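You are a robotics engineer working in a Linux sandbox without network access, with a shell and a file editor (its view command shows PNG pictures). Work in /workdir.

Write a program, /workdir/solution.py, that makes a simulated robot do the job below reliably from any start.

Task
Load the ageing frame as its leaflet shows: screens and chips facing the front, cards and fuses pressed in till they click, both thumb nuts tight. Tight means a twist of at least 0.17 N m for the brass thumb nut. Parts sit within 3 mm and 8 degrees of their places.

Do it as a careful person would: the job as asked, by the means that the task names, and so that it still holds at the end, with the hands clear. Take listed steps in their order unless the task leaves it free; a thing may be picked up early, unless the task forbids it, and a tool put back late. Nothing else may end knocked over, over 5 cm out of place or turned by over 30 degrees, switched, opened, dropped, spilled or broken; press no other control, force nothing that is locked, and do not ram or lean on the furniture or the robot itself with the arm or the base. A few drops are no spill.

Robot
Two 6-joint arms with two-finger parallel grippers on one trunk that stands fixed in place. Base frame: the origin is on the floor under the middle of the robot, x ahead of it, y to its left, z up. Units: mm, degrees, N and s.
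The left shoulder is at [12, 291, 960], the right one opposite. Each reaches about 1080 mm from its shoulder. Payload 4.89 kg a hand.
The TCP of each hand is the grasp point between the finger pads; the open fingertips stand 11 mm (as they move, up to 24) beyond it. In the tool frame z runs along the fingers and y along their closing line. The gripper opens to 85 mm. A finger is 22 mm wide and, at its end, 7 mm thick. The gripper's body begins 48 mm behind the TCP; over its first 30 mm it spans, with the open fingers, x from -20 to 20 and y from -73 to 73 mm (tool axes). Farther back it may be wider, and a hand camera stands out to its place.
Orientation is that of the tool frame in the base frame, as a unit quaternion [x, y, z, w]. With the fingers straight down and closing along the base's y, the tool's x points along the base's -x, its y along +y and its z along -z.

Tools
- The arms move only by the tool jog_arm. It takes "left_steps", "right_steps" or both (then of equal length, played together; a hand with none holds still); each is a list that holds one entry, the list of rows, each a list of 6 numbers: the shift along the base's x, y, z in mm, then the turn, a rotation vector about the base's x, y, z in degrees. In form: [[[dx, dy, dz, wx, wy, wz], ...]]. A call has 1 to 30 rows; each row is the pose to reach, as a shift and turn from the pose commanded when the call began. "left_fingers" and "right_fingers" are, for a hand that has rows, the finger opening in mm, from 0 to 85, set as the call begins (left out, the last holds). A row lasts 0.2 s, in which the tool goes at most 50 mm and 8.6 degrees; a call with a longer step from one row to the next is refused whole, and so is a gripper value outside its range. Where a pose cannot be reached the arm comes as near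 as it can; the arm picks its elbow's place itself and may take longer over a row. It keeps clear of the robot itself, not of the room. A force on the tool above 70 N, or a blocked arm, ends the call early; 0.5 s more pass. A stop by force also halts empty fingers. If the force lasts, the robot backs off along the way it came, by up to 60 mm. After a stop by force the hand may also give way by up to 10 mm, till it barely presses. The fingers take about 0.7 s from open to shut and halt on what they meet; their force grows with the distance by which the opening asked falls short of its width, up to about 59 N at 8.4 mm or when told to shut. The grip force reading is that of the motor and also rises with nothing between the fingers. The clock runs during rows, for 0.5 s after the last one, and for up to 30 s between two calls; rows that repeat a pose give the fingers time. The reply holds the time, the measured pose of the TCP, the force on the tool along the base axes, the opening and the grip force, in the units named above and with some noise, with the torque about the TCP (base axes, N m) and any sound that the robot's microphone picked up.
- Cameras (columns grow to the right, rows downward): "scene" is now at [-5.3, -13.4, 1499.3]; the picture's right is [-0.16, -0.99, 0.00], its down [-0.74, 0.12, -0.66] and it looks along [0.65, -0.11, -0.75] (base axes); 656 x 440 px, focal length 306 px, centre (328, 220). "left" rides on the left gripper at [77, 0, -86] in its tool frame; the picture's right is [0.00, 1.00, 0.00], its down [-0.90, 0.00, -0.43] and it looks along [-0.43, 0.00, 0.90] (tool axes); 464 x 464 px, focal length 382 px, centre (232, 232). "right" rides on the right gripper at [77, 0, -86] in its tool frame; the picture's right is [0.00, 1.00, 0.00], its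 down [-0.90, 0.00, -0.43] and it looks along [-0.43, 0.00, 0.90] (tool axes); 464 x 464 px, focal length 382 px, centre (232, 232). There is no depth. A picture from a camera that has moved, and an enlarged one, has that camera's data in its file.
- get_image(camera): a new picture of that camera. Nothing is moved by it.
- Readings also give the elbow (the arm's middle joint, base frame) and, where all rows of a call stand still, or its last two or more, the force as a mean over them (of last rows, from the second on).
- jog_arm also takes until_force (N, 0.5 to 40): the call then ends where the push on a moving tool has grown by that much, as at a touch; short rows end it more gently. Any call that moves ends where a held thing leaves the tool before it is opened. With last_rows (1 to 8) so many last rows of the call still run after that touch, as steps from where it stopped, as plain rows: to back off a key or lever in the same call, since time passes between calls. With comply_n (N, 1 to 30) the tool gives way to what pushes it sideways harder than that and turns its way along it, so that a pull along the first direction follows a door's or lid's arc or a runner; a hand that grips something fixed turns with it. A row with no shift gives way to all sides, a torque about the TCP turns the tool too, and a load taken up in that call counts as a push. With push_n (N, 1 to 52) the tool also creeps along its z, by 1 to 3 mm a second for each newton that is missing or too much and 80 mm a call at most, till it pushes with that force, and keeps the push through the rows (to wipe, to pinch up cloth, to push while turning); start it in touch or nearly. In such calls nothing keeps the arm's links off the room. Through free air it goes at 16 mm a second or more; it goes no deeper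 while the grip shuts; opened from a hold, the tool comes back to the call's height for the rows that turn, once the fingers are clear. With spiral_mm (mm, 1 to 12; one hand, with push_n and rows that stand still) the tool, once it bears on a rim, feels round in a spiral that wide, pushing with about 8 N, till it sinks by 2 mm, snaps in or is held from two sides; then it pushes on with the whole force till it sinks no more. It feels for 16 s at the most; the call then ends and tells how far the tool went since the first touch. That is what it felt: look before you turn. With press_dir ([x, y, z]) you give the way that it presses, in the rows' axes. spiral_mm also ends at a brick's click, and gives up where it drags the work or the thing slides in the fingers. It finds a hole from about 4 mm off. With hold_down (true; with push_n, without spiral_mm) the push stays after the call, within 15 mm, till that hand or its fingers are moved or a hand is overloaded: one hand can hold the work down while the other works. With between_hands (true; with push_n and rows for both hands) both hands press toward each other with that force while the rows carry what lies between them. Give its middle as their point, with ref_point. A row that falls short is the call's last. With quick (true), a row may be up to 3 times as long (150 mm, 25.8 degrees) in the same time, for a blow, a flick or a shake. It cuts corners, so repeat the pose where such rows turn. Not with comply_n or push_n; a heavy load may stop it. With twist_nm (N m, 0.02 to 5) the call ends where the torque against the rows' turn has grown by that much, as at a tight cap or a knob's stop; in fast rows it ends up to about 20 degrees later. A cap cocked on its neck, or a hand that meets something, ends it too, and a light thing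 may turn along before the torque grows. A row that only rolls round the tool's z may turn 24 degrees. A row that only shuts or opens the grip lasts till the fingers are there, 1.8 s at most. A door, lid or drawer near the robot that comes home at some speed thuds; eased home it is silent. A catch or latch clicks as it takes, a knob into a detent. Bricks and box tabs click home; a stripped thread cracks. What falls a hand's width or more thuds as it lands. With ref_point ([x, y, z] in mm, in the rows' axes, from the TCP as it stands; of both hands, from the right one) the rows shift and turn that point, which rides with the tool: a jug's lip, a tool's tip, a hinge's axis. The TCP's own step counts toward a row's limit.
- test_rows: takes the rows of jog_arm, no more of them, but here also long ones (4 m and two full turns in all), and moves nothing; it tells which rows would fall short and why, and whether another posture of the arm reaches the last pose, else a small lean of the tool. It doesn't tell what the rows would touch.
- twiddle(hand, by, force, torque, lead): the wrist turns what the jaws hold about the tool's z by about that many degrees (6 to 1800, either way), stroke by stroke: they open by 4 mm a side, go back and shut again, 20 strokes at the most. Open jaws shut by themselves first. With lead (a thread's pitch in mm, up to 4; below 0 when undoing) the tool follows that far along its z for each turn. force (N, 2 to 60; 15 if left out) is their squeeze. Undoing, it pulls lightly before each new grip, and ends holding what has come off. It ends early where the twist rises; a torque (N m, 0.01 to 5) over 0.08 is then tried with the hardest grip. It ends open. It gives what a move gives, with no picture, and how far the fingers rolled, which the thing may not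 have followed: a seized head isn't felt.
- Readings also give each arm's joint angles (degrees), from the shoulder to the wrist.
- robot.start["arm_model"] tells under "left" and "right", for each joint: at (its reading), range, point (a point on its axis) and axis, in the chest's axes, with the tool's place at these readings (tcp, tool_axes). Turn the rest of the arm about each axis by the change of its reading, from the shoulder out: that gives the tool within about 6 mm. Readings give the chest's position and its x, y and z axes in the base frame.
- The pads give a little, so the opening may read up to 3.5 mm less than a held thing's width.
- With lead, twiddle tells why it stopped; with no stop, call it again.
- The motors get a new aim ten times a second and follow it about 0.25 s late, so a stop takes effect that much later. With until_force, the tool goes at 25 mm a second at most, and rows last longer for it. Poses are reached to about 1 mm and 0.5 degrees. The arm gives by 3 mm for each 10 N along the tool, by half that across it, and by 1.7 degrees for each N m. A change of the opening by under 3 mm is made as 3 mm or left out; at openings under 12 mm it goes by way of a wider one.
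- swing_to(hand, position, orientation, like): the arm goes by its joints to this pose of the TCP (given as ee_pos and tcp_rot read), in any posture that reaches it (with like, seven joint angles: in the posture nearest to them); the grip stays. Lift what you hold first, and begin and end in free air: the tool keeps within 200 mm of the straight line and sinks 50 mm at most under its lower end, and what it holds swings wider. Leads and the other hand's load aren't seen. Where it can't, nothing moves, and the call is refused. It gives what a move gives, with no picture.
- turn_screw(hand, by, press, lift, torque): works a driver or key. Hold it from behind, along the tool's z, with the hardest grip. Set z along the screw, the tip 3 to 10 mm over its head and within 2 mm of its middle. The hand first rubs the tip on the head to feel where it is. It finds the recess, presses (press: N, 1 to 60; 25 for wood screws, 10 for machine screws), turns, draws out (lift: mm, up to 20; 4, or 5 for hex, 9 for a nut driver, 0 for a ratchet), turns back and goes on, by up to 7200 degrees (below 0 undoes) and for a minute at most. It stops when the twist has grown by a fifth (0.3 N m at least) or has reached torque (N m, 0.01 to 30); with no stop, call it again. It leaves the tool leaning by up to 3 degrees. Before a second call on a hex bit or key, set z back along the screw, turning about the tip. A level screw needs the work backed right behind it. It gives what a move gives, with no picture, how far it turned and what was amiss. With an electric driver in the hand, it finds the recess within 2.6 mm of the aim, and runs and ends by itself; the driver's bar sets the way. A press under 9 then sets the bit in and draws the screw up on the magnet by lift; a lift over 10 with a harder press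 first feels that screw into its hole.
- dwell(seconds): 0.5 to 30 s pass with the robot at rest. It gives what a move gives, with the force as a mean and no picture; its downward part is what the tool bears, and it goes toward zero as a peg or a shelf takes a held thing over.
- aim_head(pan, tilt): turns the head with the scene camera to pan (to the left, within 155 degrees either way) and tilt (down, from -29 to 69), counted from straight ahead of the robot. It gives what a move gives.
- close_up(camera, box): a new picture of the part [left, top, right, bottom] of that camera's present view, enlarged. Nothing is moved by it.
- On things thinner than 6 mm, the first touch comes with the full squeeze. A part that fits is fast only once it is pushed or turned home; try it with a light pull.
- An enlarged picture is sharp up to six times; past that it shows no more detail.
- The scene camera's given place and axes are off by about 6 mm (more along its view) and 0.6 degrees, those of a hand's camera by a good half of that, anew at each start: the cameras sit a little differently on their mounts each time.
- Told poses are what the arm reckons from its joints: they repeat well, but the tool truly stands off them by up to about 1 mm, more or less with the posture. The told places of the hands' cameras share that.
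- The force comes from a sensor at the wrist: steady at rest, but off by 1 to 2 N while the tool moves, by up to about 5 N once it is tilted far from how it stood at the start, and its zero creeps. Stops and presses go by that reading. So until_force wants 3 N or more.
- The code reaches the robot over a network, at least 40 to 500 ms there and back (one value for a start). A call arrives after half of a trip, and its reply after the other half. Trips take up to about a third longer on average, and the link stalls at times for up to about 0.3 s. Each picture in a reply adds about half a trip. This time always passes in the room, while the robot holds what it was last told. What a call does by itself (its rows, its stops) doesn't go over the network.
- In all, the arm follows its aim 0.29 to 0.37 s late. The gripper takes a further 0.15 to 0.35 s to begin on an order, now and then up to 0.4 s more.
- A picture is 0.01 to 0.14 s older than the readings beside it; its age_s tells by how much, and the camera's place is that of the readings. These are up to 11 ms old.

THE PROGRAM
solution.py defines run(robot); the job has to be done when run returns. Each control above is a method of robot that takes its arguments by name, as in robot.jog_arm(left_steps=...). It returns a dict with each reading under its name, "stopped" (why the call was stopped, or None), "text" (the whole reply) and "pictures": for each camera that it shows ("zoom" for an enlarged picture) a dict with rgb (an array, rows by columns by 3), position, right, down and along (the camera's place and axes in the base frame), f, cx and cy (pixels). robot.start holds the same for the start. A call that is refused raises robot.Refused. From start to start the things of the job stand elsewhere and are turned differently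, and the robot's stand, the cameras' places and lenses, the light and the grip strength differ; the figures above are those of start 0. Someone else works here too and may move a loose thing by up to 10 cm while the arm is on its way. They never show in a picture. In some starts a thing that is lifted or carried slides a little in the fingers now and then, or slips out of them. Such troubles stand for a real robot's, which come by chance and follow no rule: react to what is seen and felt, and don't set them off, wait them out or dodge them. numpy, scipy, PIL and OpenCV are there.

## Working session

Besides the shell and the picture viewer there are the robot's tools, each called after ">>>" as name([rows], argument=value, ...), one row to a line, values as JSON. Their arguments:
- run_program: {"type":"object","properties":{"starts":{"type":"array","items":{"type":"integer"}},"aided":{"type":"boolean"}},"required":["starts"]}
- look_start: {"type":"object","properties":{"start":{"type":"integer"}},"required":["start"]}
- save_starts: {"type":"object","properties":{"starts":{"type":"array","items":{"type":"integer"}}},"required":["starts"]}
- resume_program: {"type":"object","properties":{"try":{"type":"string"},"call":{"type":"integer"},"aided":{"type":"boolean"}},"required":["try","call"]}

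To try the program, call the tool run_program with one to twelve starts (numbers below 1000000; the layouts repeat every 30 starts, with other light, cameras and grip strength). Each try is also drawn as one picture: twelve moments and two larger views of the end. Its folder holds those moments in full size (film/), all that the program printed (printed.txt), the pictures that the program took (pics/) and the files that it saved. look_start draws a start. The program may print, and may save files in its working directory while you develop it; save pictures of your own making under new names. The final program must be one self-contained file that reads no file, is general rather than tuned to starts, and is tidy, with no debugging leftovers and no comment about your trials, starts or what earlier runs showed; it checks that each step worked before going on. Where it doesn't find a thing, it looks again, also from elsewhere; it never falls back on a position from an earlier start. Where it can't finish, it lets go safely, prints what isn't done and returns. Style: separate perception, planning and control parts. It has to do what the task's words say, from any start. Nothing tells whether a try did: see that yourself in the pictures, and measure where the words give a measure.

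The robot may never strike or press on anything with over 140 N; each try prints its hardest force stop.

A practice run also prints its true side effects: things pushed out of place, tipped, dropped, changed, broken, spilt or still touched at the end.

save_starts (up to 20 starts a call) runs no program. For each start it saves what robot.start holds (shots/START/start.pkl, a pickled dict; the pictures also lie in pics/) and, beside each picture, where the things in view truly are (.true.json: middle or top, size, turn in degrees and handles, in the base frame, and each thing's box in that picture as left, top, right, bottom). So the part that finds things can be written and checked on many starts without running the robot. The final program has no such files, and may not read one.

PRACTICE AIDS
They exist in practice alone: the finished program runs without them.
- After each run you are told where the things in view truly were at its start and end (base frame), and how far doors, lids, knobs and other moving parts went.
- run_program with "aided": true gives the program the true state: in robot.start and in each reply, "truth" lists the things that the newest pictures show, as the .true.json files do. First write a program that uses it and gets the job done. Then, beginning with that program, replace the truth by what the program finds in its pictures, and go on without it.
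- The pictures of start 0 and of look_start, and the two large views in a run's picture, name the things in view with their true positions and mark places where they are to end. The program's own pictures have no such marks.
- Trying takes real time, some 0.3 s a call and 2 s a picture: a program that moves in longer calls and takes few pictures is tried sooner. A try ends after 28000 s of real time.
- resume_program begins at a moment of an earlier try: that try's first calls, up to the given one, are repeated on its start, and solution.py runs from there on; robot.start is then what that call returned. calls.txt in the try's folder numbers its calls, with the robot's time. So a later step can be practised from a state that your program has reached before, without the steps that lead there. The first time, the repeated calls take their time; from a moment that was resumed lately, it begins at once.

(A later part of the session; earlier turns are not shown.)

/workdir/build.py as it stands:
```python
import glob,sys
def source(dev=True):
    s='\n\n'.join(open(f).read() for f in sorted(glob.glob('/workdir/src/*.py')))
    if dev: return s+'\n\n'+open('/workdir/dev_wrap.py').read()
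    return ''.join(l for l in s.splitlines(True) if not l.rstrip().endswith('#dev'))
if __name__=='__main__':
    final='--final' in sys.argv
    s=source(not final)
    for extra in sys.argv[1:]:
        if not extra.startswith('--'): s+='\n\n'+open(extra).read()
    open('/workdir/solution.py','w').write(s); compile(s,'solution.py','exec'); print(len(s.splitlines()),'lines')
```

```bash
cd /workdir && cat src/45_bench.py src/50_kinematics.py src/52_grips.py src/55_routes.py src/57_planner.py
```

```text
class Thing:
    """One part, where it was last seen. views are close pictures of it there; failed lists grips that went wrong."""

    def __init__(self, kind, pose, score=1.0):
        self.kind, self.pose, self.score = kind, pose, score
        self.fitted = False
        self.studied = False
        self.views = []
        self.failed = []

    @property
    def middle(self):
        return carry(self.pose, self.kind.middle)

    @property
    def lies(self):
        return tilt_of(self.pose) > 30

    def solids(self):
        return carried(self.pose, self.kind.bulk)


def surroundings(thing, margin):
    """Points that span a part with a margin round it."""
    points = np.concatenate(thing.solids())
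    return np.concatenate([points + margin * step for step in (X, -X, Y, -Y)])


class Bench:
    """What is known of the bench: the frame, the racks, the leaflet and the parts.

    AREA is where parts are looked for, round the frame. The hands stay high over the bench to its right,
    which belongs to another kit, and over the whole of its back as long as the leaflet's place isn't known.
    """

    AREA = np.array([(-430, -240, 0), (320, -240, 0), (320, 440, 0), (-430, 440, 0)], float)
    NEIGHBOUR = [box((325, 900), (-260, 440), (0, 170)), box((280, 900), (190, 440), (0, 300))]
    BACK = [box((-260, 280), (180, 440), (0, 300))]

    def __init__(self, frame):
        self.frame = frame
        self.things, self.holders = [], []
        self.fuse_rack = self.leaflet = None
        self.last_loss = frame[:3, 3]

    @property
    def ground(self):
        """The frame's pose, let down onto the bench."""
        return self.frame @ shift(z=-FRAME_HEIGHT)

    @property
    def height(self):
        return self.frame[2, 3] - FRAME_HEIGHT

    def local(self, point):
        return carry(inverse(self.frame), point)

    def racks(self):
        solids = [solid for kind, pose in self.holders for solid in carried(pose, HOLDERS[kind])]
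        return solids + ([] if self.fuse_rack is None else carried(self.fuse_rack, FUSE_RACK))

    def obstacles(self, but=(), unknown=False):
        """Boxes round everything but these things; with unknown, also round the places to stay out of."""
        solids = carried(self.frame, [block(0, 0, 3000, 3000, (-FRAME_HEIGHT - 40, -FRAME_HEIGHT)), FRAME_BODY]
                         + SOCKETS + STUDS + PEGS) + self.racks()
        if self.leaflet is not None:
            solids += carried(self.leaflet, LEAFLET)
        if unknown:
            solids += carried(self.ground, self.NEIGHBOUR + (self.BACK if self.leaflet is None else []))
        return solids + [solid for thing in self.things if thing not in but for solid in thing.solids()]

    def support(self, point):
        """Height of the bench, the frame or the rack's plate under a point."""
        plates = [carry(pose, HOLDERS[kind][0]) for kind, pose in self.holders] + [carry(self.frame, FRAME_BODY)]
        if self.fuse_rack is not None:
            plates.append(carry(self.fuse_rack, FUSE_RACK[0]))
        middles, axes, halves = box_frames(plates)
        under = np.all(np.abs(np.einsum("nkc,nc->nk", axes, point - middles))[:, :2] < halves[:, :2], 1)
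        return float(np.max((middles + halves)[under, 2], initial=self.height))

    def is_work_area(self, view, point):
        """Whether a point lies on the kit's part of the bench, and isn't seen as a picture on the leaflet."""
        place = self.local(point)[:2]
        hiding = carried(self.ground, self.BACK) if self.leaflet is None else carried(self.leaflet, LEAFLET[:1])
        return (np.all((place > self.AREA[0, :2]) & (place < self.AREA[2, :2]))
                and not blocked(view.eye, point[None], hiding)[0])

    def stances(self, kind, point):
        """Ways in which a part may rest near a point, as poses over the surface that bears it."""
        square = turn(Z * yaw_of(self.frame))
        if kind in HOLDERS:
            return [square @ shift(z=RACK_FLOOR)]
        if kind is NUT:
            return [np.eye(4)]
        step = {BAR: 2.0, CRADLE: 6.0, FUSE: 12.0}[kind]
        spins = [square @ turn(Z * yaw) for yaw in np.arange(0, kind.period, step)]
        if kind is not FUSE:
            return spins
        lying = [spin @ shift(z=2.6) @ turn(X * 90.0) for spin in spins]
        at_holder = self.fuse_rack is None or any(
            length((carry(self.fuse_rack, (0, y, 0)) - point)[:2]) < 12 for y in FUSE_HOLDERS)
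        return lying + ([square @ shift(z=RACK_FLOOR + 0.7)] if at_holder else [])

    def settled(self, kind, pose):
        """A lying part's pose, laid flat on what bears it if it is that near to it."""
        middle, normal = carry(pose, kind.middle), pose[:3, 1] * np.sign(pose[2, 1])
        height = self.support(middle) + np.ptp(kind.bulk[0][:, 1]) / 2
        if kind is not FUSE or normal[2] < np.cos(np.radians(8)) or abs(middle[2] - height) > 1.5:
            return pose
        return shift(*middle[:2], height) @ turn(np.degrees(np.cross(normal, Z))) @ shift(*-middle) @ pose

    def loose(self, kind):
        return [thing for thing in self.things if thing.kind is kind and not thing.fitted]

    def missing(self):
        return [kind for kind in KINDS if sum(thing.kind is kind for thing in self.things) < kind.count]

    def lose(self, thing):
        self.things.remove(thing)
        self.last_loss = thing.middle

    def agreement(self, view, thing):
        """What share of a part is in sight, and on what share of that its colour shows."""
        points = carry(thing.pose, thing.kind.spots)
        seen = view.sees(points, self.obstacles([thing]))
        if thing.kind is DISPLAY and abs(carry(inverse(thing.pose), view.eye)[1]) < 0.12 * length(view.eye - points[0]):
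            seen[:] = False
        shown = sample(view.cue(thing.kind.cue), view.project(points[seen])) > 0.4
        return float(seen.mean()), float(shown.sum() / max(len(shown), 1))

    def update(self, view, kinds=KINDS):
        """Takes in what a picture shows of the loose parts: drops those that are gone, and adds new ones."""
        for kind in kinds:
            for thing in self.loose(kind):
                in_sight, shown = self.agreement(view, thing)
                if in_sight > 0.3 and shown < 0.4:
                    log('gone', kind.name, self.local(thing.middle), in_sight, shown)  #dev
                    self.lose(thing)
            missing = kind.count - sum(thing.kind is kind for thing in self.things)
            if missing <= 0:
                continue
            known = [solid for thing in self.things if thing.kind.cue == kind.cue
                     for solid in carried(thing.pose, thing.kind.coloured)]
            found = []
            for rough, score in find_parts(view, kind, self, known):
                fit = resting_pose([view], kind, rough, self.obstacles())
                found.append(Thing(kind, self.settled(kind, fit.pose) if fit.support > 0.3 else rough, score + fit.support))
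                log('found', kind.name, self.local(found[-1].middle), yaw_of(fit.pose), tilt_of(fit.pose), 'score', score, fit.support)  #dev
            self.things += [thing for thing in sorted(found, key=lambda each: -each.score) if thing.score > 1.0][:missing]
        for thing in self.things:
            if not any(length(pose[:3, 3] - thing.pose[:3, 3]) < 15 for _, pose in self.holders):
                self.note_holder(thing)

    def note_holder(self, thing):
        """Notes the piece of rack that a card or a display stands in."""
        if thing.kind in HOLDERS and not thing.lies and thing.pose[2, 3] < self.height + 2 * RACK_FLOOR:
            pose = placed(thing.pose[:3, 3], yaw_of(self.frame))
            self.holders = [each for each in self.holders if length(each[1][:3, 3] - pose[:3, 3]) > 15]
            self.holders.append((thing.kind, pose))
# ======================================================================================================
# Planning
# ======================================================================================================

class Chain:
    """An arm's kinematics, from the model that the robot gives at its start."""

    ELBOW_RESERVE, END_RESERVE = 9.0, 7.0

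    def __init__(self, start, side):
        model = start["arm_model"][side]
        chest = np.eye(4)
        chest[:3, :3], chest[:3, 3] = np.array(start["chest axes"]).T, start["chest position"]
        self.used = [k for k, (low, high) in enumerate(model["range"]) if high > low]
        self.home = np.array(model["at"])[self.used]
        self.limits = np.array(model["range"])[self.used]
        self.points = carry(chest, np.array(model["point"])[self.used])
        self.axes = np.array(model["axis"])[self.used] @ chest[:3, :3].T
        self.axes /= np.linalg.norm(self.axes, axis=1, keepdims=True)
        self.crosses = [np.cross(np.eye(3), axis) for axis in self.axes]
        tool = shift(*model["tcp"])
        tool[:3, :3] = Rotation.from_matrix(np.array(model["tool_axes"]).T).as_matrix()
        self.tool = chest @ tool

    def forward(self, joints):
        """The tool's pose, and each joint's point and axis."""
        pose, link, points, axes = np.eye(4), np.eye(4), [], []
        for point, axis, cross, angle in zip(self.points, self.axes, self.crosses, np.radians(joints - self.home)):
            points.append(pose[:3, :3] @ point + pose[:3, 3])
            axes.append(pose[:3, :3] @ axis)
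            link[:3, :3] = np.eye(3) + np.sin(angle) * cross + (1 - np.cos(angle)) * cross @ cross
            link[:3, 3] = point - link[:3, :3] @ point
            pose = pose @ link
        return pose @ self.tool, np.array(points), np.array(axes)

    def solids(self, joints):
        """Boxes round the arm's links from the shoulder to the wrist."""
        _, points, axes = self.forward(joints)
        elbow = points[2] + axes[2] * ((points[1] - points[2]) @ axes[2])
        return [strut(points[1], elbow, 62), strut(points[2], points[3], 48),
                strut(points[3], points[4], 48), strut(points[4], points[5], 46)]

    def bearing(self, point):
        return float(np.degrees(np.arctan2(*(point - self.points[0])[1::-1])))

    def solve(self, target, relaxed=False):
        """Joint angles for a pose in the arm's usual posture, or None if it isn't comfortably in reach."""
        reserve = 0.3 if relaxed else 1.0
        wrist = carry(target, (0, 0, -242))
        if length(wrist - self.points[0]) > 960:
            return None
        joints = self.home.copy()
        joints[0] += self.axes[0, 2] * (self.bearing(wrist) - self.bearing(self.tool[:3, 3]))
        relative = inverse(self.forward(joints)[0]) @ target
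        roll = np.degrees(np.arctan2(relative[1, 0] - relative[0, 1], relative[0, 0] + relative[1, 1]))
        joints[5] += roll * np.sign(self.axes[5] @ self.tool[:3, 2])
        for _ in range(30):
            pose, points, axes = self.forward(joints)
            miss = step_between(pose, target) * (1, 1, 1, 4, 4, 4)
            if length(miss) < 0.3:
                joints[5] = wrapped(joints[5])
                room = np.minimum(joints - self.limits[:, 0], self.limits[:, 1] - joints)
                usual = room[2] > reserve * self.ELBOW_RESERVE and abs(joints[4] - 90) < 80 - 10 * reserve
                return joints if usual and room.min() > reserve * self.END_RESERVE else None
            slopes = np.hstack([np.radians(np.cross(axes, pose[:3, 3] - points)), 4 * axes]).T
            change = np.linalg.solve(slopes.T @ slopes + 0.003 * np.eye(6), slopes.T @ miss)
            joints += change * min(1.0, 25 / np.abs(change).max())
            joints[2] = max(joints[2], 3.0)
        return None
class Grip:
    """A way to hold a part: pose is the tool's pose in the part's frame.

    The fingers close on point, along the part's y when spin is 0, and reach past it by bite. A lean
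    above 0 raises the camera's side; aside moves the pads toward the camera. play is the room at each pad
    before the fingers close. With by_touch, the fingertips feel for the surface that the part lies on.
    """

    def __init__(self, point, spin, lean, bite, width, play=5.0, cost=0.0, aside=0.0, by_touch=False):
        self.pose = (shift(*point) @ turn(Z * spin) @ turn(Y * lean) @ FINGERS_DOWN
                     @ shift(aside, 0, bite - tip_reach(width)))
        self.width, self.opening, self.cost, self.by_touch = width, width + 2 * play, cost, by_touch
        self.label = (tuple(point), spin, lean, play)  #dev


FACES, EDGES = (0, 180), (90, -90)
LEANS = (0, 10, -10, 20, -20, 28, -28, 35, -35, 42, -42)


def flat_grips(width, depth, height, leans, play, cost):
    """Grips by the edges of a part that lies on a face: the fingertips reach down to depth below its middle plane.

    At a lean of 90 the tool stands square on the face; otherwise a corner of each pad holds the part, at height.
    Below 45 the same grip can then hold the part upright.
    """
    grips = []
    for spin, lean in itertools.product(EDGES, leans):
        under = -depth * np.sign(spin) * np.sign(lean)
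        aside = 0.0 if abs(lean) == 90 else -11.0 * np.sign(lean) * np.sign(90 - abs(lean))
        grips.append(Grip((0, under, height), spin, lean, 0, width, play, cost, aside, True))
    return grips


def card_grips(width):
    return ([Grip((0, 0, 39), spin, lean, 8, 8, 4.5) for spin in FACES for lean in LEANS]
            + [Grip((0, 0, 39), spin, lean, 7, width, 4, 3.0) for spin in EDGES for lean in LEANS])


GRIPS = {
    PATTERN_CARD: card_grips(52.0),
    DRIVER_CARD: card_grips(34.0),
    FUSE: ([Grip((0, 0, 14), spin, lean, 4.5 - abs(lean) / 9, 5, 4) for spin in FACES for lean in LEANS[:5]]
           + [Grip((0, 0, 14), spin, lean, 4.5 - abs(lean) / 9, 19, 3, 1.0) for spin in EDGES for lean in LEANS[:7]]
           + flat_grips(19, 1.8, 14.5, (-35, -40), 3, 0.0)
           + flat_grips(19, 1.8, 13, (90, -90), 3, 0.0)
           + flat_grips(19, 1.8, 13, (-50, -60, 60, -75, 75, 105, -105, 120, -120, 135), 3, 0.5)
           + flat_grips(19, 0.8, 13, (90, -90, -60, 60, 120, -120), 2, 5.0)),
    BAR: [Grip((x, 0, 1), spin, 0, 0, 16, 5, abs(x) / 20) for spin in FACES for x in (0, 30, -30, 60, -60)],
    NUT: [Grip((0, 0, 4.5), spin, 0, 0, 23, 5) for spin in range(0, 360, 30)],
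    CRADLE: ([Grip((x, 0, 9), spin, lean, 6.5 - abs(lean) / 6, 20, 4, abs(x) / 20)
              for spin in FACES for x in (0, -25) for lean in LEANS[:7]]
             + [Grip((40, -6.25, 42), spin, lean, 8, 7.5, 5, 5.0) for spin in FACES for lean in LEANS[:7]]),
    DISPLAY: [Grip((2, 0, 38), spin, lean, 8, 2.3, 5.5, spin / 60) for spin in FACES for lean in LEANS[:7]],
}


def hover_pose(tool, distance=55.0):
    """Pose short of a grip, from which the hand's camera has the part in its middle."""
    return tool @ shift(z=-distance)


def viewpoint(chain, camera_seat, point, yaw, lean, distance):
    """Pose of a tool whose camera looks at a point from a distance. It leans toward the arm's shoulder."""
    outward = np.radians(chain.bearing(point))
    attitude = turn(np.array([np.sin(outward), -np.cos(outward), 0]) * lean) @ turn(Z * yaw) @ FINGERS_DOWN
    return shift(*point) @ attitude @ shift(*-carry(camera_seat, Z * distance))


def over(tool, height):
    """Pose from which the open fingers come down on a grip: above it, in the plane of the pads."""
    upward = Z - tool[:3, 1] * tool[2, 1]
    return shift(*upward * height / length(upward)) @ tool
def paced(poses, stride):
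    """Rows along the straight stretches between poses, none longer than the stride or than the arm can turn."""
    steps = [step_between(start, end) for start, end in zip(poses, poses[1:])]
    ends = np.cumsum([0.0] + [max(length(step[:3]) / stride, length(step[3:]) / 8.0, 1e-6) for step in steps])
    rows = []
    for mark in np.linspace(0, ends[-1], int(np.ceil(ends[-1])) + 1)[1:]:
        k = min(int(np.searchsorted(ends, mark)), len(steps)) - 1
        rows.append(stepped(poses[k], steps[k] * (mark - ends[k]) / (ends[k + 1] - ends[k])))
    return rows


def raised(pose, height):
    return shift(z=height) @ pose


def find_route(chain, start, end, carrying, obstacles, margin=15.0):
    """Poses that lead from start to end at the lowest height where the tool's boxes stay clear, or None."""
    def lifted(pose, level):
        rise = max(level - pose[2, 3], 0.0)
        inward = (chain.points[0] - pose[:3, 3]) * (1, 1, 0)
        for share in (0.0, 0.4, 1.0):
            via = shift(*(Z * rise + share * rise * inward / length(inward))) @ pose
            joints = chain.solve(via, relaxed=True)
            if joints is not None:
                return via, joints
        return None, None

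    needed = min(margin, *(clearance(carried(pose, carrying), obstacles) - 1.0 for pose in (start, end)))
    lowest = min(start[2, 3], end[2, 3])
    for level in lowest + np.array([0, 25, 50, 80, 120, 170, 230, 300]):
        (up, first), (over, last) = lifted(start, level), lifted(end, level)
        if up is None or over is None:
            continue
        count = int(max(length(up[:3, 3] - over[:3, 3]) / 15, np.abs(last - first).max() / 6)) + 1
        joints = [first + (last - first) * k / count for k in range(1, count)]
        across = [chain.forward(each)[0] for each in joints]
        if all(clearance(carried(pose, carrying) + chain.solids(each), obstacles) >= needed
               for pose, each in zip(across, joints)):
            return [up] + across + [over, end]
    return None
class Move:
    """One part's trip in one hand: to its seat, or, where seat is None, to a rest on the way."""

    def __init__(self, thing, arm, grip, target, seat, cost):
        self.thing, self.arm, self.grip, self.target, self.seat, self.cost = thing, arm, grip, target, seat, cost


class Planner:
    """Chooses the arm, the grip and the rests for a part. Of the arms it needs only their kinematic chains."""

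    RELAY_COST, SECOND_ARM_COST, FAILURE_COST = 6.0, 4.0, 4.0

    def __init__(self, bench, arms):
        self.bench, self.arms = bench, arms

    def holding_cost(self, arm, grip, pose, obstacles):
        """How awkward it is to hold a part at a pose with a grip; infinite where it is out of reach or too tight."""
        tool = pose @ grip.pose
        lean = 180.0 - tilt_of(tool)
        if lean > 62 or abs(tool[2, 1]) > 0.6:
            return np.inf
        hand = hand_solids(grip.opening)
        if clearance(carried(tool, finger_solids(grip.width) + hand), obstacles, 1.0) < 0.3:
            return np.inf
        way = [solid for height in (3, 15, 35) for solid in carried(over(tool, height), hand)]
        gap = clearance(way, obstacles, 3.0)
        joints = arm.chain.solve(tool) if gap > 0.5 else None
        if joints is None or arm.chain.solve(raised(tool, 35), relaxed=True) is None:
            return np.inf
        if clearance(arm.chain.solids(joints), obstacles, 5.0) < 5.0:
            return np.inf
        camera_low = max(-tool[2, 0], 0.0)
        return lean / 12 + 3 * camera_low + (3.0 - gap) + max(0.0, 25 - joints[2]) / 12 + abs(joints[5]) / 400

    def holds(self, thing):
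        """Each arm with each grip, and what that choice costs by itself."""
        return [(arm, grip, grip.cost + k * self.SECOND_ARM_COST + self.FAILURE_COST * thing.failed.count(grip))
                for k, arm in enumerate(self.arms) for grip in GRIPS[thing.kind]]

    def direct_move(self, things, seat):
        """The cheapest way to bring one of these parts to a seat in one go, or None."""
        best, least = None, np.inf
        for thing in things:
            obstacles = self.bench.obstacles([thing], unknown=True)
            for arm, grip, cost in self.holds(thing):
                cost += len(thing.failed)
                if cost + (180.0 - tilt_of(thing.pose @ grip.pose)) / 12 >= least:
                    continue
                cost += self.holding_cost(arm, grip, thing.pose, obstacles)
                for target in seat.poses(self.bench.frame) if cost < least else ():
                    total = cost + self.holding_cost(arm, grip, target, obstacles)
                    if total < least:
                        best, least = Move(thing, arm, grip, target, seat, total), total
        return best

    def rests(self, thing):
        """Poses in which a part can be put down, to be taken again another way."""
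        bench, kind = self.bench, thing.kind
        poses = [pose for _, pose in bench.holders if kind in CARDS and _ in (kind, PATTERN_CARD)]
        if kind is FUSE:
            lying = shift(z=2.6) @ turn(X * 90.0) @ shift(*-kind.middle)
            poses += [bench.frame @ shift(x, -45) @ turn(Z * yaw) @ lying for x in (-60, 0, 60) for yaw in (0, 45, -45)]
        if kind in (CRADLE, BAR, NUT):
            poses += [bench.ground @ shift(x, y) @ turn(Z * yaw)
                      for x, y in ((0, -140), (-90, -140), (90, -140), (-210, 70), (-210, 130), (0, 145))
                      for yaw in (0, 90, 180, -90)]
        others = [solid for other in bench.things if other is not thing for solid in other.solids()]
        fixed = bench.obstacles([thing], unknown=True)
        return [pose for pose in poses if clearance(carried(pose, kind.bulk), others, 5.0) >= 5.0
                and (kind in CARDS or clearance(carried(raised(pose, 1.0), kind.bulk), fixed, 1.0) > 0.5)]

    def relayed_move(self, thing, seat):
        """The first move of the cheapest way to a seat by one or two rests, or None."""
        obstacles, holds = self.bench.obstacles([thing], unknown=True), self.holds(thing)
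        seats = seat.poses(self.bench.frame)
        poses = [thing.pose] + self.rests(thing) + seats
        costs = np.array([[self.holding_cost(arm, grip, pose, obstacles) for arm, grip, _ in holds] for pose in poses])
        legs = costs[:, None] + costs[None] + [cost for _, _, cost in holds]
        to_go = legs.min(2)[:, -len(seats):].min(1)
        to_go = np.minimum(to_go, (legs.min(2) + to_go + self.RELAY_COST).min(1))
        totals = (legs[0] + to_go[:, None] + self.RELAY_COST + len(thing.failed))[1:-len(seats)]
        if not totals.size or totals.min() == np.inf:
            return None
        rest, hold = np.unravel_index(totals.argmin(), totals.shape)
        return Move(thing, *holds[hold][:2], poses[1 + rest], None, totals.min())

    def plan(self, seat):
        """The next move toward filling a seat, or None."""
        things = self.bench.loose(seat.kind)
        best = self.direct_move(things, seat)
        if best is None or best.cost > 2 * self.RELAY_COST + 4:
            moves = [best] + [self.relayed_move(thing, seat) for thing in things]
            best = min((move for move in moves if move), key=lambda move: move.cost, default=None)
        return best

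    def is_free(self, arm, pose, opening):
        """Whether a hand can stand at a pose with room to spare."""
        joints = arm.chain.solve(pose, relaxed=True)
        return joints is not None and clearance(carried(pose, hand_solids(opening)) + arm.chain.solids(joints),
                                                self.bench.obstacles(unknown=True), 8.0) >= 8.0

    def sighting(self, arm, tool, kind):
        """Pose near a grip, and opening, from which the hand's camera sees the part well."""
        back = 190 if kind is BAR else 55
        aside = shift(*carry(self.bench.frame, -45 * Y) - self.bench.frame[:3, 3]) if kind is DISPLAY else np.eye(4)
        for distance, rise in ((back, 0), (back, 20), (55, 20), (45, 40), (20, 60), (0, 60), (0, 90)):
            pose = aside @ raised(hover_pose(tool, distance), rise)
            if self.is_free(arm, pose, WIDE_OPEN):
                return pose, WIDE_OPEN
        return over(tool, 35), None

    def lookouts(self, point, distance, spins, camera_seats):
        """Arms and poses from which a hand's camera looks at a point, the handiest first."""
        for arm, lean, spin in itertools.product(self.arms, (0, 15, 30), spins):
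            pose = viewpoint(arm.chain, camera_seats[arm], point, yaw_of(self.bench.frame) + spin, lean, distance)
            if self.is_free(arm, pose, WIDE_OPEN):
                yield arm, pose

    def press_grip(self, arm, thing, pose):
        """The handiest way to set the shut fingers on top of a part, or None."""
        obstacles = self.bench.obstacles([thing], unknown=True)
        grips = [Grip((0, 0, thing.kind.height), spin, lean, -11 * np.sin(np.radians(abs(lean))), 0, 0)
                 for spin in FACES + EDGES for lean in LEANS[:5]]
        costs = [self.holding_cost(arm, grip, pose, obstacles) for grip in grips]
        return grips[int(np.argmin(costs))] if min(costs) < np.inf else None
```

```bash
cd /workdir && cat off.py replay.py lg.sh pic.py tmp/t4.py; ls runs | tail -20; df -h /workdir | tail -1
```

```text
"""exec(open('off.py').read()): the program's names plus replay helpers."""
import sys; sys.path.insert(0,'/workdir')
import build,replay,dev
exec(build.source()); DEV['echo']=True
Logged=lambda r,*a:r
VIEWS={}
_look=Camera.look
def _spy(self,*a,**k):
    v=_look(self,*a,**k); VIEWS[self.link.robot.dev.get('n')]=v; DEV['n']=self.link.robot.dev.get('n'); return v
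Camera.look=_spy
class Still:
    """A robot that stands at one call of a logged try."""
    def __init__(s,run): s.R=replay.replies(run); s.by={n:(name,kw,r) for n,name,kw,r in s.R}; s.start=replay.full(s.R[0][3]); s.dev={}
def view_at(still,job,n,cam,parts=1):
    for k in sorted(still.by):
        if k<=n: job.link.readings.update(still.by[k][2])
    ps=[replay.picture(list(still.by[k][2]['pictures'].values())[0]) for k in range(n-parts+1,n+1)]
    return View(stitched(ps) if parts>1 else ps[0],cam.mount,[s for a in job.arms for s in a.solids()])
def station_of(run):
    """The station after its set-up in a logged try, and that try's calls."""
    e=DEV['echo']; DEV['echo']=False
    job=Job(replay.Replay(run)); job.station.set_up(); job.station.survey(); DEV['echo']=e
    return job.station, Still(run)
def seen(st,S,n,cam='right',parts=1):
    return view_at(S,st,n,st.scene if cam=='scene' else [c for c in st.cameras.values() if c.name==cam][0],parts)
def at(st,six): return st.bench.frame@nudge(np.array(six,float))
def dry(st,verbose=True):
    """Plans the whole job on the bench as known, as if every move worked."""
    import time,copy
    out=[]
    for seat in leaflet_steps():
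        for _ in range(5):
            t=time.time(); m=st.planner.plan(seat); t=time.time()-t
            if m is None: print('  NONE',seat.name,[st.bench.local(x.middle).round() for x in st.bench.loose(seat.kind)]); break
            if verbose or not m.seat or m.cost>6: print(' ',seat.name,'seat' if m.seat else ('rest',show(st,m.target).round()),m.arm.side,_fmt(m.grip.label),round(m.cost,1),'from',st.bench.local(m.thing.middle).round(),f'{t:.1f}s')
            m.thing.pose=m.target
            if m.seat: m.thing.fitted=True; break
"""Offline access to a logged try: replies with pictures, and a robot that replays them."""
import pickle,glob,json,numpy as np
from PIL import Image
def replies(run):
    r,_,s=str(run).partition(':'); run=glob.glob(f'/workdir/runs/{int(r):03d}_start{s or "*"}')[0]
    out=[]
    with open(run+'/replies.pkl','rb') as f:
        while True:
            try: out.append(pickle.load(f))
            except Exception: break
    files=sorted(glob.glob(run+'/pics/*.png'))
    n=sum(len(r['pictures']) for _,name,_,r in out[1:])
    it=iter(files[len(files)-n:] if n else [])
    for k,(_,name,kw,r) in enumerate(out):
        for cam,p in r['pictures'].items():
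            p['file']=f'{run}/pics/000_{cam}.png' if k==0 else next(it)
    return out
def picture(p):
    p=dict(p); p['rgb']=np.array(Image.open(p['file']).convert('RGB')); return p
def full(r):
    r=dict(r); r['pictures']={k:picture(p) for k,p in r['pictures'].items()}; return r
class Ended(BaseException): pass
class Replay:
    class Refused(Exception): pass
    def __init__(s,run,stop=None):
        s.log=replies(run); s.start=full(s.log[0][3]); s.k=0; s.stop=stop; s.dev={}
    def __getattr__(s,name):
        def call(**kw):
            s.k+=1
            if s.k>=len(s.log) or s.log[s.k][1]!=name or (s.stop and s.log[s.k][0]>s.stop): raise Ended(s.k,name)
            s.dev['n']=s.log[s.k][0]
            return full(s.log[s.k][3])
        return call
#!/bin/bash
# lg.sh run:start from to [width]: the log between two calls; Q=1 leaves out the robot's calls
r=${1%%:*}; s=${1##*:}; [ "$r" = "$1" ] && s='*'
awk -v a=$2 -v b=$3 '{n=substr($1,2)+0; if ($1 !~ /^\[/ || (n>=a && n<=b)) print}' /workdir/runs/$(printf %03d $r)_start$s/log.txt | ( [ -n "$Q" ] && grep -v '\]  *> ' || cat ) | sed 's/jog_arm //; s/\(right\|left\)_fingers/f/; s/\.00\b//g; s/  */ /g; s/press_dir:(0, 0, -1)//' | cut -c1-${4:-200}
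import sys,replay
from sheet import sheet
# pic.py run cols size call call ... : contact sheet of the pictures of these calls -> tmp/a.png
R={n:r for n,name,kw,r in replay.replies(sys.argv[1])}
ns=[int(a) for a in sys.argv[4:]]
fs=[(n,p['file']) for n in ns for p in R[n]['pictures'].values()]
sheet([f for n,f in fs],'tmp/a.png',int(sys.argv[2]),int(sys.argv[3]) or None,[str(n) for n,f in fs])
exec(open('/workdir/off.py').read())
st,S=station_of('14:0'); DEV['echo']=False
dry(st)
002_start1
003_start0
005_start0
006_start0
007_start0
008_start0
009_start0
010_start0
011_start0
012_start0
013_start0
014_start0
014_start9
015_start0
015_start21
015_start4
/dev/vda        252G  2.0G   80G   3% /
```

```bash
cd /workdir && ./lg.sh 15:0 0 400 230 | sed -n '/MOVE fuse 1/,$p' | head -150
```

```text
[113 193s] MOVE fuse 1 seat right ((0, 0, 14), 0, 0, 4) 0.24 from [199.89 -36.96 -23.3 0. 0. 0.47]
[114 195s] > r 5 {f:85} [ 798.6 -352.1 833. ] F [0. 0.1 0.5] M [-0.02 0.02 0. ] w 84.80 g 0.10 
[115 195s] inspect fuse 0 [200.47 -36.51 -23.31 -0. -0. -0.21] moved [ 0.72 -0.09 -0. -0. 0. -0.68] 1 145
[116 198s] > r 2 {f:13} [ 799.9 -352.5 807.4] F [-0.3 -0.4 0.4] M [ 0.05 -0.05 0.01] w 12.70 g 0 
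[117 199s] > r 1 {f:13} [ 799.9 -352.5 807.4] F [-0.3 -0.1 0.4] M [ 0.02 -0.04 0.01] w 12.70 g 0 
[118 201s] > r 6 {until_force:5} [ 799.3 -353. 783.6] F [-0.3 -0.4 0.3] M [ 0.05 -0.05 0.01] w 12.70 g 0.10 
[119 203s] > r 7 {until_force:4} [ 799.5 -353. 777.6] F [0.2 0.4 0.4] M [-0.08 0.03 0.01] w 12.70 g 0.10 
[120 204s] > r 1 {f:0} [ 799.4 -352.8 777.6] F [-0.3 -0.5 0. ] M [ 0.07 -0.05 0.01] w 5.20 g 56.40 
[120 204s] take False 0.05 5.20 [0.09 0.23 0.05] [ 0.38 -0.28 -0.05]
[121 206s] > r 5 {} [ 799.5 -352.7 791.2] F [-0.6 -0.4 -0.3] M [ 0.05 -0.08 -0.01] w 5.20 g 55.70 
[122 209s] > r 9 {} [ 677.5 -145.9 816.5] F [ 0.2 -0.7 -0.1] M [0.09 0.01 0. ] w 5.20 g 56.60 
[124 209s] as taken [ 0.07 0. 0.04 -0. 0.01 0. ] 0.94 18
[124 209s] in hand [ 0.07 0. 0.04 -0. 0.01 0. ] 0.94 18
[124 209s] frame as seen [-0.01 -0.08 0. ] 0.54 46
[125 211s] > r 3 {} [ 677.6 -146.1 812.8] F [-0.5 -0.3 1.1] M [ 0.05 -0.08 0.01] w 5.20 g 56.20 
[126 213s] > r 3 {} [ 678.4 -146.2 810.2] F [ 0.1 -0.7 0.5] M [0.09 0.01 0.01] w 5.20 g 56.10 
[126 213s] above [-31.31 23.59 9.25 -0.13 0.05 0.25]
[127 214s] > r 12 {until_force:4} [ 678.2 -147.3 808. ] F [-0.7 -0.5 -0.1] M [ 0.03 -0.06 0. ] w 5.20 g 56.50 stopped in row 4 (right hand): touch
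[127 214s] contact [-30.67 22.67 7.05 -0.13 0.05 0.25]
[128 221s] > r 4 {push_n:10, , spiral_mm:2.50} [ 679. -147.3 806.5] F [-1.1 -0.7 0.4] M [-0.02 -0.09 -0.02] w 5.20 g 55.90 the right tool went since the first touch: [0.9, -0.3, -0.8] | stopped in row 4 (right hand): it sank and b
[128 221s] spiral [-29.83 22.77 5.55 -0.93 -0.41 0.11]
[129 223s] > r 4 {push_n:25, } [ 679. -147.3 806.4] F [-7.5 -2.4 23.5] M [-0.13 0.09 -0.02] w 5.20 g 55.90 
[129 223s] push 25 [-29.77 22.79 5.45 -0.89 -0.52 0.11]
[130 225s] > r 4 {push_n:50, } [ 678.8 -146.8 806.1] F [-14.8 -5.1 49.5] M [-0.26 0.27 -0.01] w 5.20 g 56.60 
[130 225s] push 50 [-30.12 23. 5.16 -0.91 -0.77 0.11]
[131 226s] > r 5 {} [ 678.8 -146.9 806.1] F [-8.6 -3.7 28.5] M [-0.14 0.12 -0.01] w 5.20 g 56.20 
[133 226s] as taken [-0.02 -0. -0.03 0. -0.01 -0. ] 1 18
[133 226s] in hand [-0.02 -0. -0.03 0. -0.01 -0. ] 1 18
[133 226s] frame as seen [-0.29 -0.13 0. ] 0.91 74
[134 229s] > r 4 {} [ 678.7 -147.5 806.1] F [-2.6 -5.4 13.2] M [-0.17 -0.08 0.02] w 5.20 g 56.10 
[135 231s] > r 5 {} [ 678.5 -147.5 806.1] F [ 1.5 -6.5 4. ] M [-0.24 -0.18 0. ] w 5.20 g 55.80 
[135 231s] above [-30.21 22.92 5.18 0.17 -0.09 -0.11]
[136 232s] > r 8 {until_force:4} [ 678.5 -147.4 806.1] F [ 1.1 -3.4 -0.3] M [-0.06 -0.16 0.01] w 5.20 g 56.60 stopped in row 4 (right hand): touch
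[136 232s] contact [-30.17 22.89 5.18 0. -0.28 -0.11]
[137 250s] > r 4 {push_n:10, , spiral_mm:2.50} [ 678.1 -148.7 806.3] F [-1.6 6.3 7.8] M [ 0.15 -0.02 -0.05] w 5.20 g 56 the right tool went since the first touch: [-0.4, -1.1, 0.0]
[137 250s] spiral [-31.48 22.69 5.45 1.73 3.04 0.46]
[138 251s] > r 4 {push_n:25, } [ 678.4 -148.8 805.5] F [-6.9 2.1 26. ] M [0.13 0.13 0.04] w 5.20 g 56.30 
[138 251s] push 25 [-31.1 22.82 4.64 1.66 2.89 -0.77]
[139 253s] > r 4 {push_n:50, } [ 678.3 -148.7 805.5] F [-13.6 0.5 50. ] M [0.05 0.24 0.03] w 5.20 g 56 
[139 253s] push 50 [-31.12 22.87 4.64 1.75 2.67 -0.77]
[140 255s] > r 5 {} [ 678.3 -148.7 805.5] F [-7.4 2.1 28. ] M [0.08 0.11 0.05] w 5.20 g 55.90 
[142 255s] as taken [-0.04 0. -0.04 0. -0.02 -0. ] 1 18
[142 255s] in hand [-0.04 0. -0.04 0. -0.02 -0. ] 1 18
[142 255s] frame as seen [-0.26 -0. -0. ] 0.84 74
[143 257s] > r 4 {} [ 678. -146.7 805.4] F [-3.5 1.5 10.8] M [ 0.15 0. -0.01] w 5.20 g 56.50 
[144 259s] > r 5 {} [ 677.9 -146.8 805.4] F [0. 2. 0.1] M [ 0.17 -0.12 0. ] w 5.20 g 56 
[144 259s] above [-31.1 22.84 4.52 -0.09 -0.09 -0.11]
[145 261s] > r 8 {until_force:4} [ 677.8 -147. 805.4] F [-0.6 0.4 0.2] M [ 0.02 -0.14 -0.01] w 5.20 g 55.60 stopped in row 4 (right hand): touch
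[145 261s] contact [-31.11 22.81 4.52 0.23 0.04 -0. ]
[146 262s] > r 4 {push_n:25, } [ 677.9 -146.8 805.3] F [-7.2 -2.1 26.8] M [0.03 0.09 0. ] w 5.20 g 56.50 
[146 262s] push 25 [-31.13 22.9 4.42 0.02 -0.04 -0. ]
[147 264s] > r 4 {push_n:50, } [ 677.7 -146.7 805.2] F [-11. -2.2 49.5] M [-0.08 0.13 -0.01] w 5.20 g 56.90 
[147 264s] push 50 [-31.01 22.9 4.32 0.13 -0.62 -0. ]
[148 266s] > r 5 {} [ 677.8 -146.6 805.2] F [-6.9 0.2 26.4] M [-0.06 -0.02 0.01] w 5.20 g 56.20 
[149 267s] > r 8 {} [ 702.7 -175.5 800.8] F [-0.8 0.9 0.7] M [-0.12 -0.12 0.01] w 5.20 g 56.20 stops so far: 1, the hardest at 70 N | stopped in row 4 (right hand): the force on the tool passed its limit at 70 N (the readings are 
[151 267s] as taken [0. 0. 0. 0. 0. 0.] 0 18
[151 267s] in hand [0. 0. 0. 0. 0. 0.] 0 18
[151 267s] frame as seen [0. 0. 0.] 0 5
[152 273s] > r 30 {} [ 716. -203. 800.2] F [-4.8 1.7 2.4] M [0.05 0.01 0.01] w 5.20 g 56.10 stops so far: 2, the hardest at 77 N | stopped in row 21 (right hand): the force on the tool passed its limit at 77 N (the readings are fr
[153 280s] > r 30 {} [ 736.8 -241.2 797.7] F [-0.7 0. -0.1] M [-0.02 -0.09 -0.01] w 5.20 g 56.20 stops so far: 2, the hardest at 77 N
[154 287s] > r 30 {} [ 753.4 -270.6 795.6] F [-16.4 24.7 5.3] M [ 0.38 0.23 -0.19] w 5.20 g 56.10 stops so far: 2, the hardest at 77 N
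[155 290s] > r 30 {} [ 754. -271. 795.9] F [-3.9 5.3 2.8] M [ 0.04 -0.11 -0.04] w 5.20 g 56.20 stops so far: 3, the hardest at 77 N | stopped in row 13 (right hand): the force on the tool passed its limit at 72 N (the readings are
[155 290s] above [107.17 -10.48 -4.8 0.99 5.7 0.16]
[156 292s] > r 30 {until_force:4} [ 754.3 -270.9 795.4] F [-1.4 2.3 0.8] M [-0.05 -0.12 0. ] w 5.20 g 56 stops so far: 3, the hardest at 77 N | stopped in row 4 (right hand): touch
[156 292s] contact [107.46 -10.21 -5.31 0.97 5.44 0.16]
[157 293s] > r 1 {f:13} [ 753.6 -270.6 794.9] F [-2.4 4.5 1.4] M [ 0.03 -0.02 -0.03] w 12.70 g 0.10 stops so far: 3, the hardest at 77 N
[158 295s] > r 6 {} [ 753.7 -271.8 819.9] F [-0.8 -0.3 -0.2] M [ 0.04 -0.12 -0.02] w 12.70 g 0.10 stops so far: 3, the hardest at 77 N
[158 295s] MISHAP fuse 1 it didn't go in
[158 295s] MOVE fuse 1 seat right ((0, 0, 14), 180, 20, 4) 4.50 from [107.46 -10.21 -5.31 0.97 5.44 0.16]
[159 301s] > r 24 {f:85} [ 738.6 -256.9 850.2] F [-0.9 0. 0.1] M [ 0.01 -0.12 0.02] w 85.30 g 0.10 stops so far: 3, the hardest at 77 N
[160 301s] inspect fuse 0 [112.07 -9.48 -5.31 0.97 5.44 0.26] moved [ 3.77 -2.75 -0. 0. -0. 0.1 ] 0.63 133
[160 301s] MISHAP fuse 1 the grip doesn't suit
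[160 301s] MOVE fuse 1 seat right ((0, 0, 14), 90, 28, 3) 6.78 from [112.07 -9.48 -5.31 0.97 5.44 0.26]
[161 306s] > r 14 {f:85} [ 786. -251.5 844.6] F [-1. -0.3 1. ] M [ 0.06 -0.19 0.04] w 85.30 g 0.10 stops so far: 3, the hardest at 77 N
[162 306s] inspect fuse 0 [112.33 -10.54 -5.32 0.93 5.44 0.55] moved [-0.56 -0.93 -0. -0.02 0.02 0.29] 0.63 131
[163 308s] > r 2 {f:25} [ 767.1 -269. 826. ] F [-1.1 0.2 0.4] M [-0.03 -0.16 0.07] w 25.50 g 0 stops so far: 3, the hardest at 77 N
[164 309s] > r 1 {f:25} [ 767.1 -269. 826. ] F [-1.2 0. 0.6] M [ 0.01 -0.19 0.06] w 25.50 g 0 stops so far: 3, the hardest at 77 N
[165 311s] > r 7 {until_force:5} [ 765.8 -267.1 801.7] F [-0.2 -0.4 1.1] M [ 0.07 -0.1 0.01] w 25.50 g 0 stops so far: 3, the hardest at 77 N
[166 313s] > r 6 {until_force:4} [ 764.8 -267. 796.6] F [-0.4 0. 0.8] M [ 0.01 -0.11 0.04] w 25.50 g 0 stops so far: 3, the hardest at 77 N
[167 315s] > r 1 {f:0} [ 764.7 -267. 796.5] F [-0.6 -0.1 0.8] M [ 0.03 -0.13 0.04] w 19.20 g 58.70 stops so far: 3, the hardest at 77 N
[167 315s] take False 0.58 19.20 [-0.38 -0.18 0.33] [-0.26 0.3 -0.02]
[168 317s] > r 5 {} [ 764.3 -267.1 810.4] F [-0.7 -0.4 0. ] M [ 0.04 -0.1 0.01] w 19.20 g 58.80 stops so far: 3, the hardest at 77 N
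[169 319s] > r 7 {} [ 685.6 -138. 816.8] F [-0.6 -0.6 0.8] M [ 0.1 -0.13 0.03] w 19.20 g 59 stops so far: 3, the hardest at 77 N
[171 319s] as taken [ 0.12 0.01 0.07 0. 0.11 -0. ] 0.34 110
[171 319s] in hand [-0.48 0.12 -0.89 0.08 6.67 -0.11] 0.67 111
[171 319s] frame as seen [ 0. -0.3 0. ] 1 49
[172 322s] > r 3 {} [ 682.4 -141. 814. ] F [-0.6 -0.2 0.4] M [ 0.03 -0.1 0.03] w 19.20 g 58.90 stops so far: 3, the hardest at 77 N
[173 323s] > r 3 {} [ 683.4 -141.2 811.4] F [-0.9 -0.2 1.2] M [ 0.06 -0.17 0.04] w 19.20 g 59 stops so far: 3, the hardest at 77 N
[173 323s] above [-31.32 23.02 9.37 -0.11 0.18 0.48]
[174 326s] > r 12 {until_force:4} [ 683.5 -141. 804.9] F [-0.2 0. 0.8] M [ 0.01 -0.06 0.02] w 19.20 g 58.50 stops so far: 3, the hardest at 77 N | stopped in row 10 (right hand): touch
[174 326s] contact [-31.43 23.17 2.89 -0.21 0.13 -0.03]
[175 327s] > r 4 {push_n:25, } [ 683.2 -140.2 804.2] F [-6.1 -2.8 24.2] M [-0.35 0.03 -0.01] w 18.70 g 58.80 stops so far: 3, the hardest at 77 N
[175 327s] push 25 [-31.93 23.25 2.25 -0.67 -0.33 -0.11]
[176 329s] > r 4 {push_n:50, } [ 683.7 -139.5 803.2] F [-10.1 -2.5 49.1] M [-0.46 0.35 -0.02] w 18.70 g 58.70 stops so far: 3, the hardest at 77 N
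[176 329s] push 50 [-32.08 24.1 1.25 -0.67 -0.33 -0.11]
[177 331s] > r 1 {f:25} [ 684.6 -139.3 803.3] F [-0.3 -0.1 0.8] M [ 0.03 -0.09 0.02] w 24.40 g 0.10 stops so far: 3, the hardest at 77 N
[178 333s] > r 6 {} [ 682.9 -141.1 807.7] F [-0.6 0.4 -0.1] M [-0.07 -0.09 0.04] w 24.40 g 0.10 stops so far: 3, the hardest at 77 N
[179 335s] > r 3 {f:85} [ 703.3 -120.3 850.5] F [-0.9 -0.3 0.3] M [ 0.02 -0.14 0.03] w 85.30 g 0 stops so far: 3, the hardest at 77 N
[180 335s] seated [-30.82 23.9 0.34 -0.32 0.17 0.45] 0.66 (([-30.84 25.65 17.64], (776, 795), 45, 90))
[181 338s] > r 6 {f:0} [ 677.7 -146.1 831.8] F [-0.6 0.4 1. ] M [-0.05 -0.09 0.01] w 0 g 38 stops so far: 3, the hardest at 77 N
[182 339s] > r 1 {f:0} [ 677.8 -146. 831.7] F [-0.6 0.2 0.8] M [-0.04 -0.09 0.01] w 0 g 37.30 stops so far: 3, the hardest at 77 N
[183 343s] > r 16 {until_force:5} [ 678. -146. 808.2] F [-1.1 0.3 0.5] M [-0.03 -0.17 0.01] w 0 g 37.90 stops so far: 3, the hardest at 77 N
[184 345s] > r 4 {push_n:30, } [ 678.2 -145.8 800.1] F [-9.5 -3.3 28.9] M [-0.01 0.11 0. ] w 0 g 38.20 stops so far: 3, the hardest at 77 N
[185 346s] > r 4 {push_n:52, } [ 678.2 -145.7 800.1] F [-15.4 -4.9 52.6] M [-0.15 0.36 0. ] w 0 g 37.50 stops so far: 3, the hardest at 77 N
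[185 346s] pressed home False -10.76
[186 348s] > r 6 {} [ 678.4 -145.9 800.9] F [-0.6 0.2 0.8] M [-0.02 -0.09 0.02] w 0 g 37 stops so far: 3, the hardest at 77 N
[186 348s] MISHAP fuse 1 it doesn't sit right
[186 348s] MOVE fuse 1 seat right ((0, 0, 14), 180, 0, 4) 2.49 from [-30.82 23.9 0.34 -0.32 0.17 0.45]
[187 352s] > r 13 {f:85} [ 678.9 -146.1 856.2] F [-0.6 0.4 0.5] M [-0.06 -0.09 0. ] w 85.30 g 0 heard: pop | stops so far: 3, the hardest at 77 N
[188 352s] inspect fuse 0 [-30.82 23.9 0.34 -0.32 0.17 0.45] moved [-0. -0. 0. 0. 0. -0.] 0 145
[192 352s] facing fuse -0.29 1 1
[192 352s] found fuse [-25.65 41.94 2.6 ] 38.89 90.06 score 0.90 1
[192 352s] MISHAP fuse 1 it isn't there any more
[193 360s] > r 24 {f:85} [ 770.8 -456.2 836.8] F [-0.5 0.5 0.2] M [-0.09 -0.06 0. ] w 85.30 g 0 stops so far: 3, the hardest at 77 N
[194 360s] facing fuse -0.07 1 1
[194 360s] inspect fuse 0 [ 273.89 -137.3 -25.38 47.43 -95.6 -95.07] moved [ 1.39 0.31 0.02 -0.18 0.35 1.26] 1 145
[196 365s] > r 16 {f:85} [ 746.8 -468.8 830.9] F [-0.9 0.2 0.9] M [-0.01 -0.09 -0.01] w 85.30 g 0.10 stops so far: 3, the hardest at 77 N
[197 365s] facing fuse -0.38 1 1
[197 365s] facing fuse -0.44 1 1
[197 365s] inspect fuse 1 [ 274.37 -137.21 -25.92 47.52 -95.85 -94.72] moved [ 0.4 -0.27 -0.52 -0.5 0.42 0.09] 1 259
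[198 365s] rack [200.27 -86.94 -28. ] [1.09 0.35 0.01] 0.91
[198 365s] MOVE fuse 1 seat right ((0, -1.80, 14.50), -90, -35, 3) 9.56 from [ 274.37 -137.21 -25.4 47.78 -95.35 -95.35]
[199 370s] > r 11 {f:85} [ 770.4 -403.6 794.9] F [-1.1 -1.1 1. ] M [ 0.18 -0.06 0.14] w 85.30 g 0 stops so far: 3, the hardest at 77 N
[200 370s] facing fuse -0.36 1 1
[200 370s] facing fuse -0.69 0.72 0.73
[200 370s] inspect fuse 2 [ 274.46 -137.93 -24.8 45.11 -93.72 -93.92] moved [-0.45 -0.57 0.6 1.08 2.91 0.92] 0.72 423
[201 373s] > r 3 {f:25} [ 775.5 -449.2 792.9] F [-1.4 -0.1 1.1] M [ 0.11 -0.05 0.16] w 25.20 g 0 stops so far: 3, the hardest at 77 N
[202 374s] > r 1 {f:25} [ 775.5 -449.3 792.9] F [-1.3 -0.3 0.8] M [ 0.09 -0.06 0.15] w 25.20 g 0 stops so far: 3, the hardest at 77 N
[203 376s] > r 6 {until_force:5} [ 775.4 -449.4 768.7] F [-1.1 -0.9 1.2] M [ 0.17 -0.04 0.15] w 25.20 g 0 stops so far: 3, the hardest at 77 N
[204 379s] > r 9 {until_force:4} [ 775.7 -448.2 762.5] F [-1.5 -1.4 1.6] M [ 0.19 -0.07 0.21] w 25.20 g 0 stops so far: 3, the hardest at 77 N | stopped in row 9 (right hand): touch
[205 380s] > r 1 {f:0} [ 775.7 -448.1 762.7] F [-0.9 -0.4 1.7] M [ 0.16 -0.02 0.12] w 18.70 g 59 stops so far: 3, the hardest at 77 N
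[205 380s] take True -0.43 18.70 [0.75 0.21 0.67] [-0.15 -0.19 -0.23]
[206 382s] > r 5 {} [ 776.4 -448.4 776.4] F [-1.2 -0.6 0.5] M [ 0.08 -0.06 0.14] w 18.70 g 58.90 stops so far: 3, the hardest at 77 N
[207 387s] > r 20 {} [ 661.8 -160.8 810.9] F [-1.4 0.5 0.1] M [-0.06 -0.15 -0.11] w 18.70 g 59.40 stops so far: 3, the hardest at 77 N
[209 387s] as taken [ 0.15 0. 0.09 -0.03 0.11 0.03] 1 90
[209 387s] in hand [ 0.15 0. 0.09 -0.03 0.11 0.03] 1 90
[209 387s] frame as seen [-0.25 1.08 -0.02] 0.50 96
[210 389s] > r 2 {} [ 663.7 -161.3 808.4] F [-2. 0.9 0. ] M [-0.1 -0.22 -0.17] w 18.70 g 58.40 stops so far: 3, the hardest at 77 N
[211 390s] > r 3 {} [ 663. -160.2 806. ] F [-1.1 0.9 -0.1] M [-0.1 -0.12 -0.11] w 18.70 g 58.40 stops so far: 3, the hardest at 77 N
[211 390s] above [-32.01 23.66 9.74 -0.14 -0.27 179.87]
[212 392s] > r 13 {until_force:4} [ 662.8 -160.3 803.7] F [-0.6 1.4 0.7] M [-0.18 -0.1 -0.17] w 18.70 g 58.60 stops so far: 3, the hardest at 77 N | stopped in row 6 (right hand): touch
[212 392s] contact [ -32.27 23.11 7.2 -0.18 -0.77 -179.89]
[213 410s] > r 4 {push_n:10, , spiral_mm:2.50} [ 660.7 -162.2 801.7] F [0.3 6.3 2.2] M [ 0.06 -0.25 0. ] w 18.70 g 58.70 the right tool went since the first touch: [-1.9, -1.6, -1.8] | stops so far: 3, the hardest at 77 N
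[213 410s] spiral [-32.1 20.77 5.54 0.51 -0.73 178.97]
[214 411s] > r 4 {push_n:25, } [ 660.6 -162.4 799.8] F [-4.6 5.9 22.6] M [ 0.24 -0.44 0.12] w 18.70 g 58.60 stops so far: 3, the hardest at 77 N
[214 411s] push 25 [-31.75 21.12 4.06 -0.11 -2.49 178.75]
[215 413s] > r 4 {push_n:50, } [ 660.5 -162.7 797.1] F [-8. 4.1 48.7] M [ 0.57 -0.69 0.2 ] w 18.70 g 58.20 heard: snap | stops so far: 3, the hardest at 77 N
[215 413s] push 50 [-31.45 21.53 1.91 -0.66 -4.71 178.78]
[216 414s] > r 1 {f:25} [ 659.6 -164.1 793.8] F [-3. -0.5 3.9] M [-0.06 -0.14 -0.13] w 21.30 g 0 stops so far: 4, the hardest at 77 N | stopped in row 1 (right hand): the force on the tool passed its limit at 70 N (the readings ar
[217 416s] > r 6 {} [ 660. -164.3 817.6] F [-1.4 1. -0.6] M [-0.07 -0.18 -0.18] w 21.60 g 0 stops so far: 4, the hardest at 77 N
```

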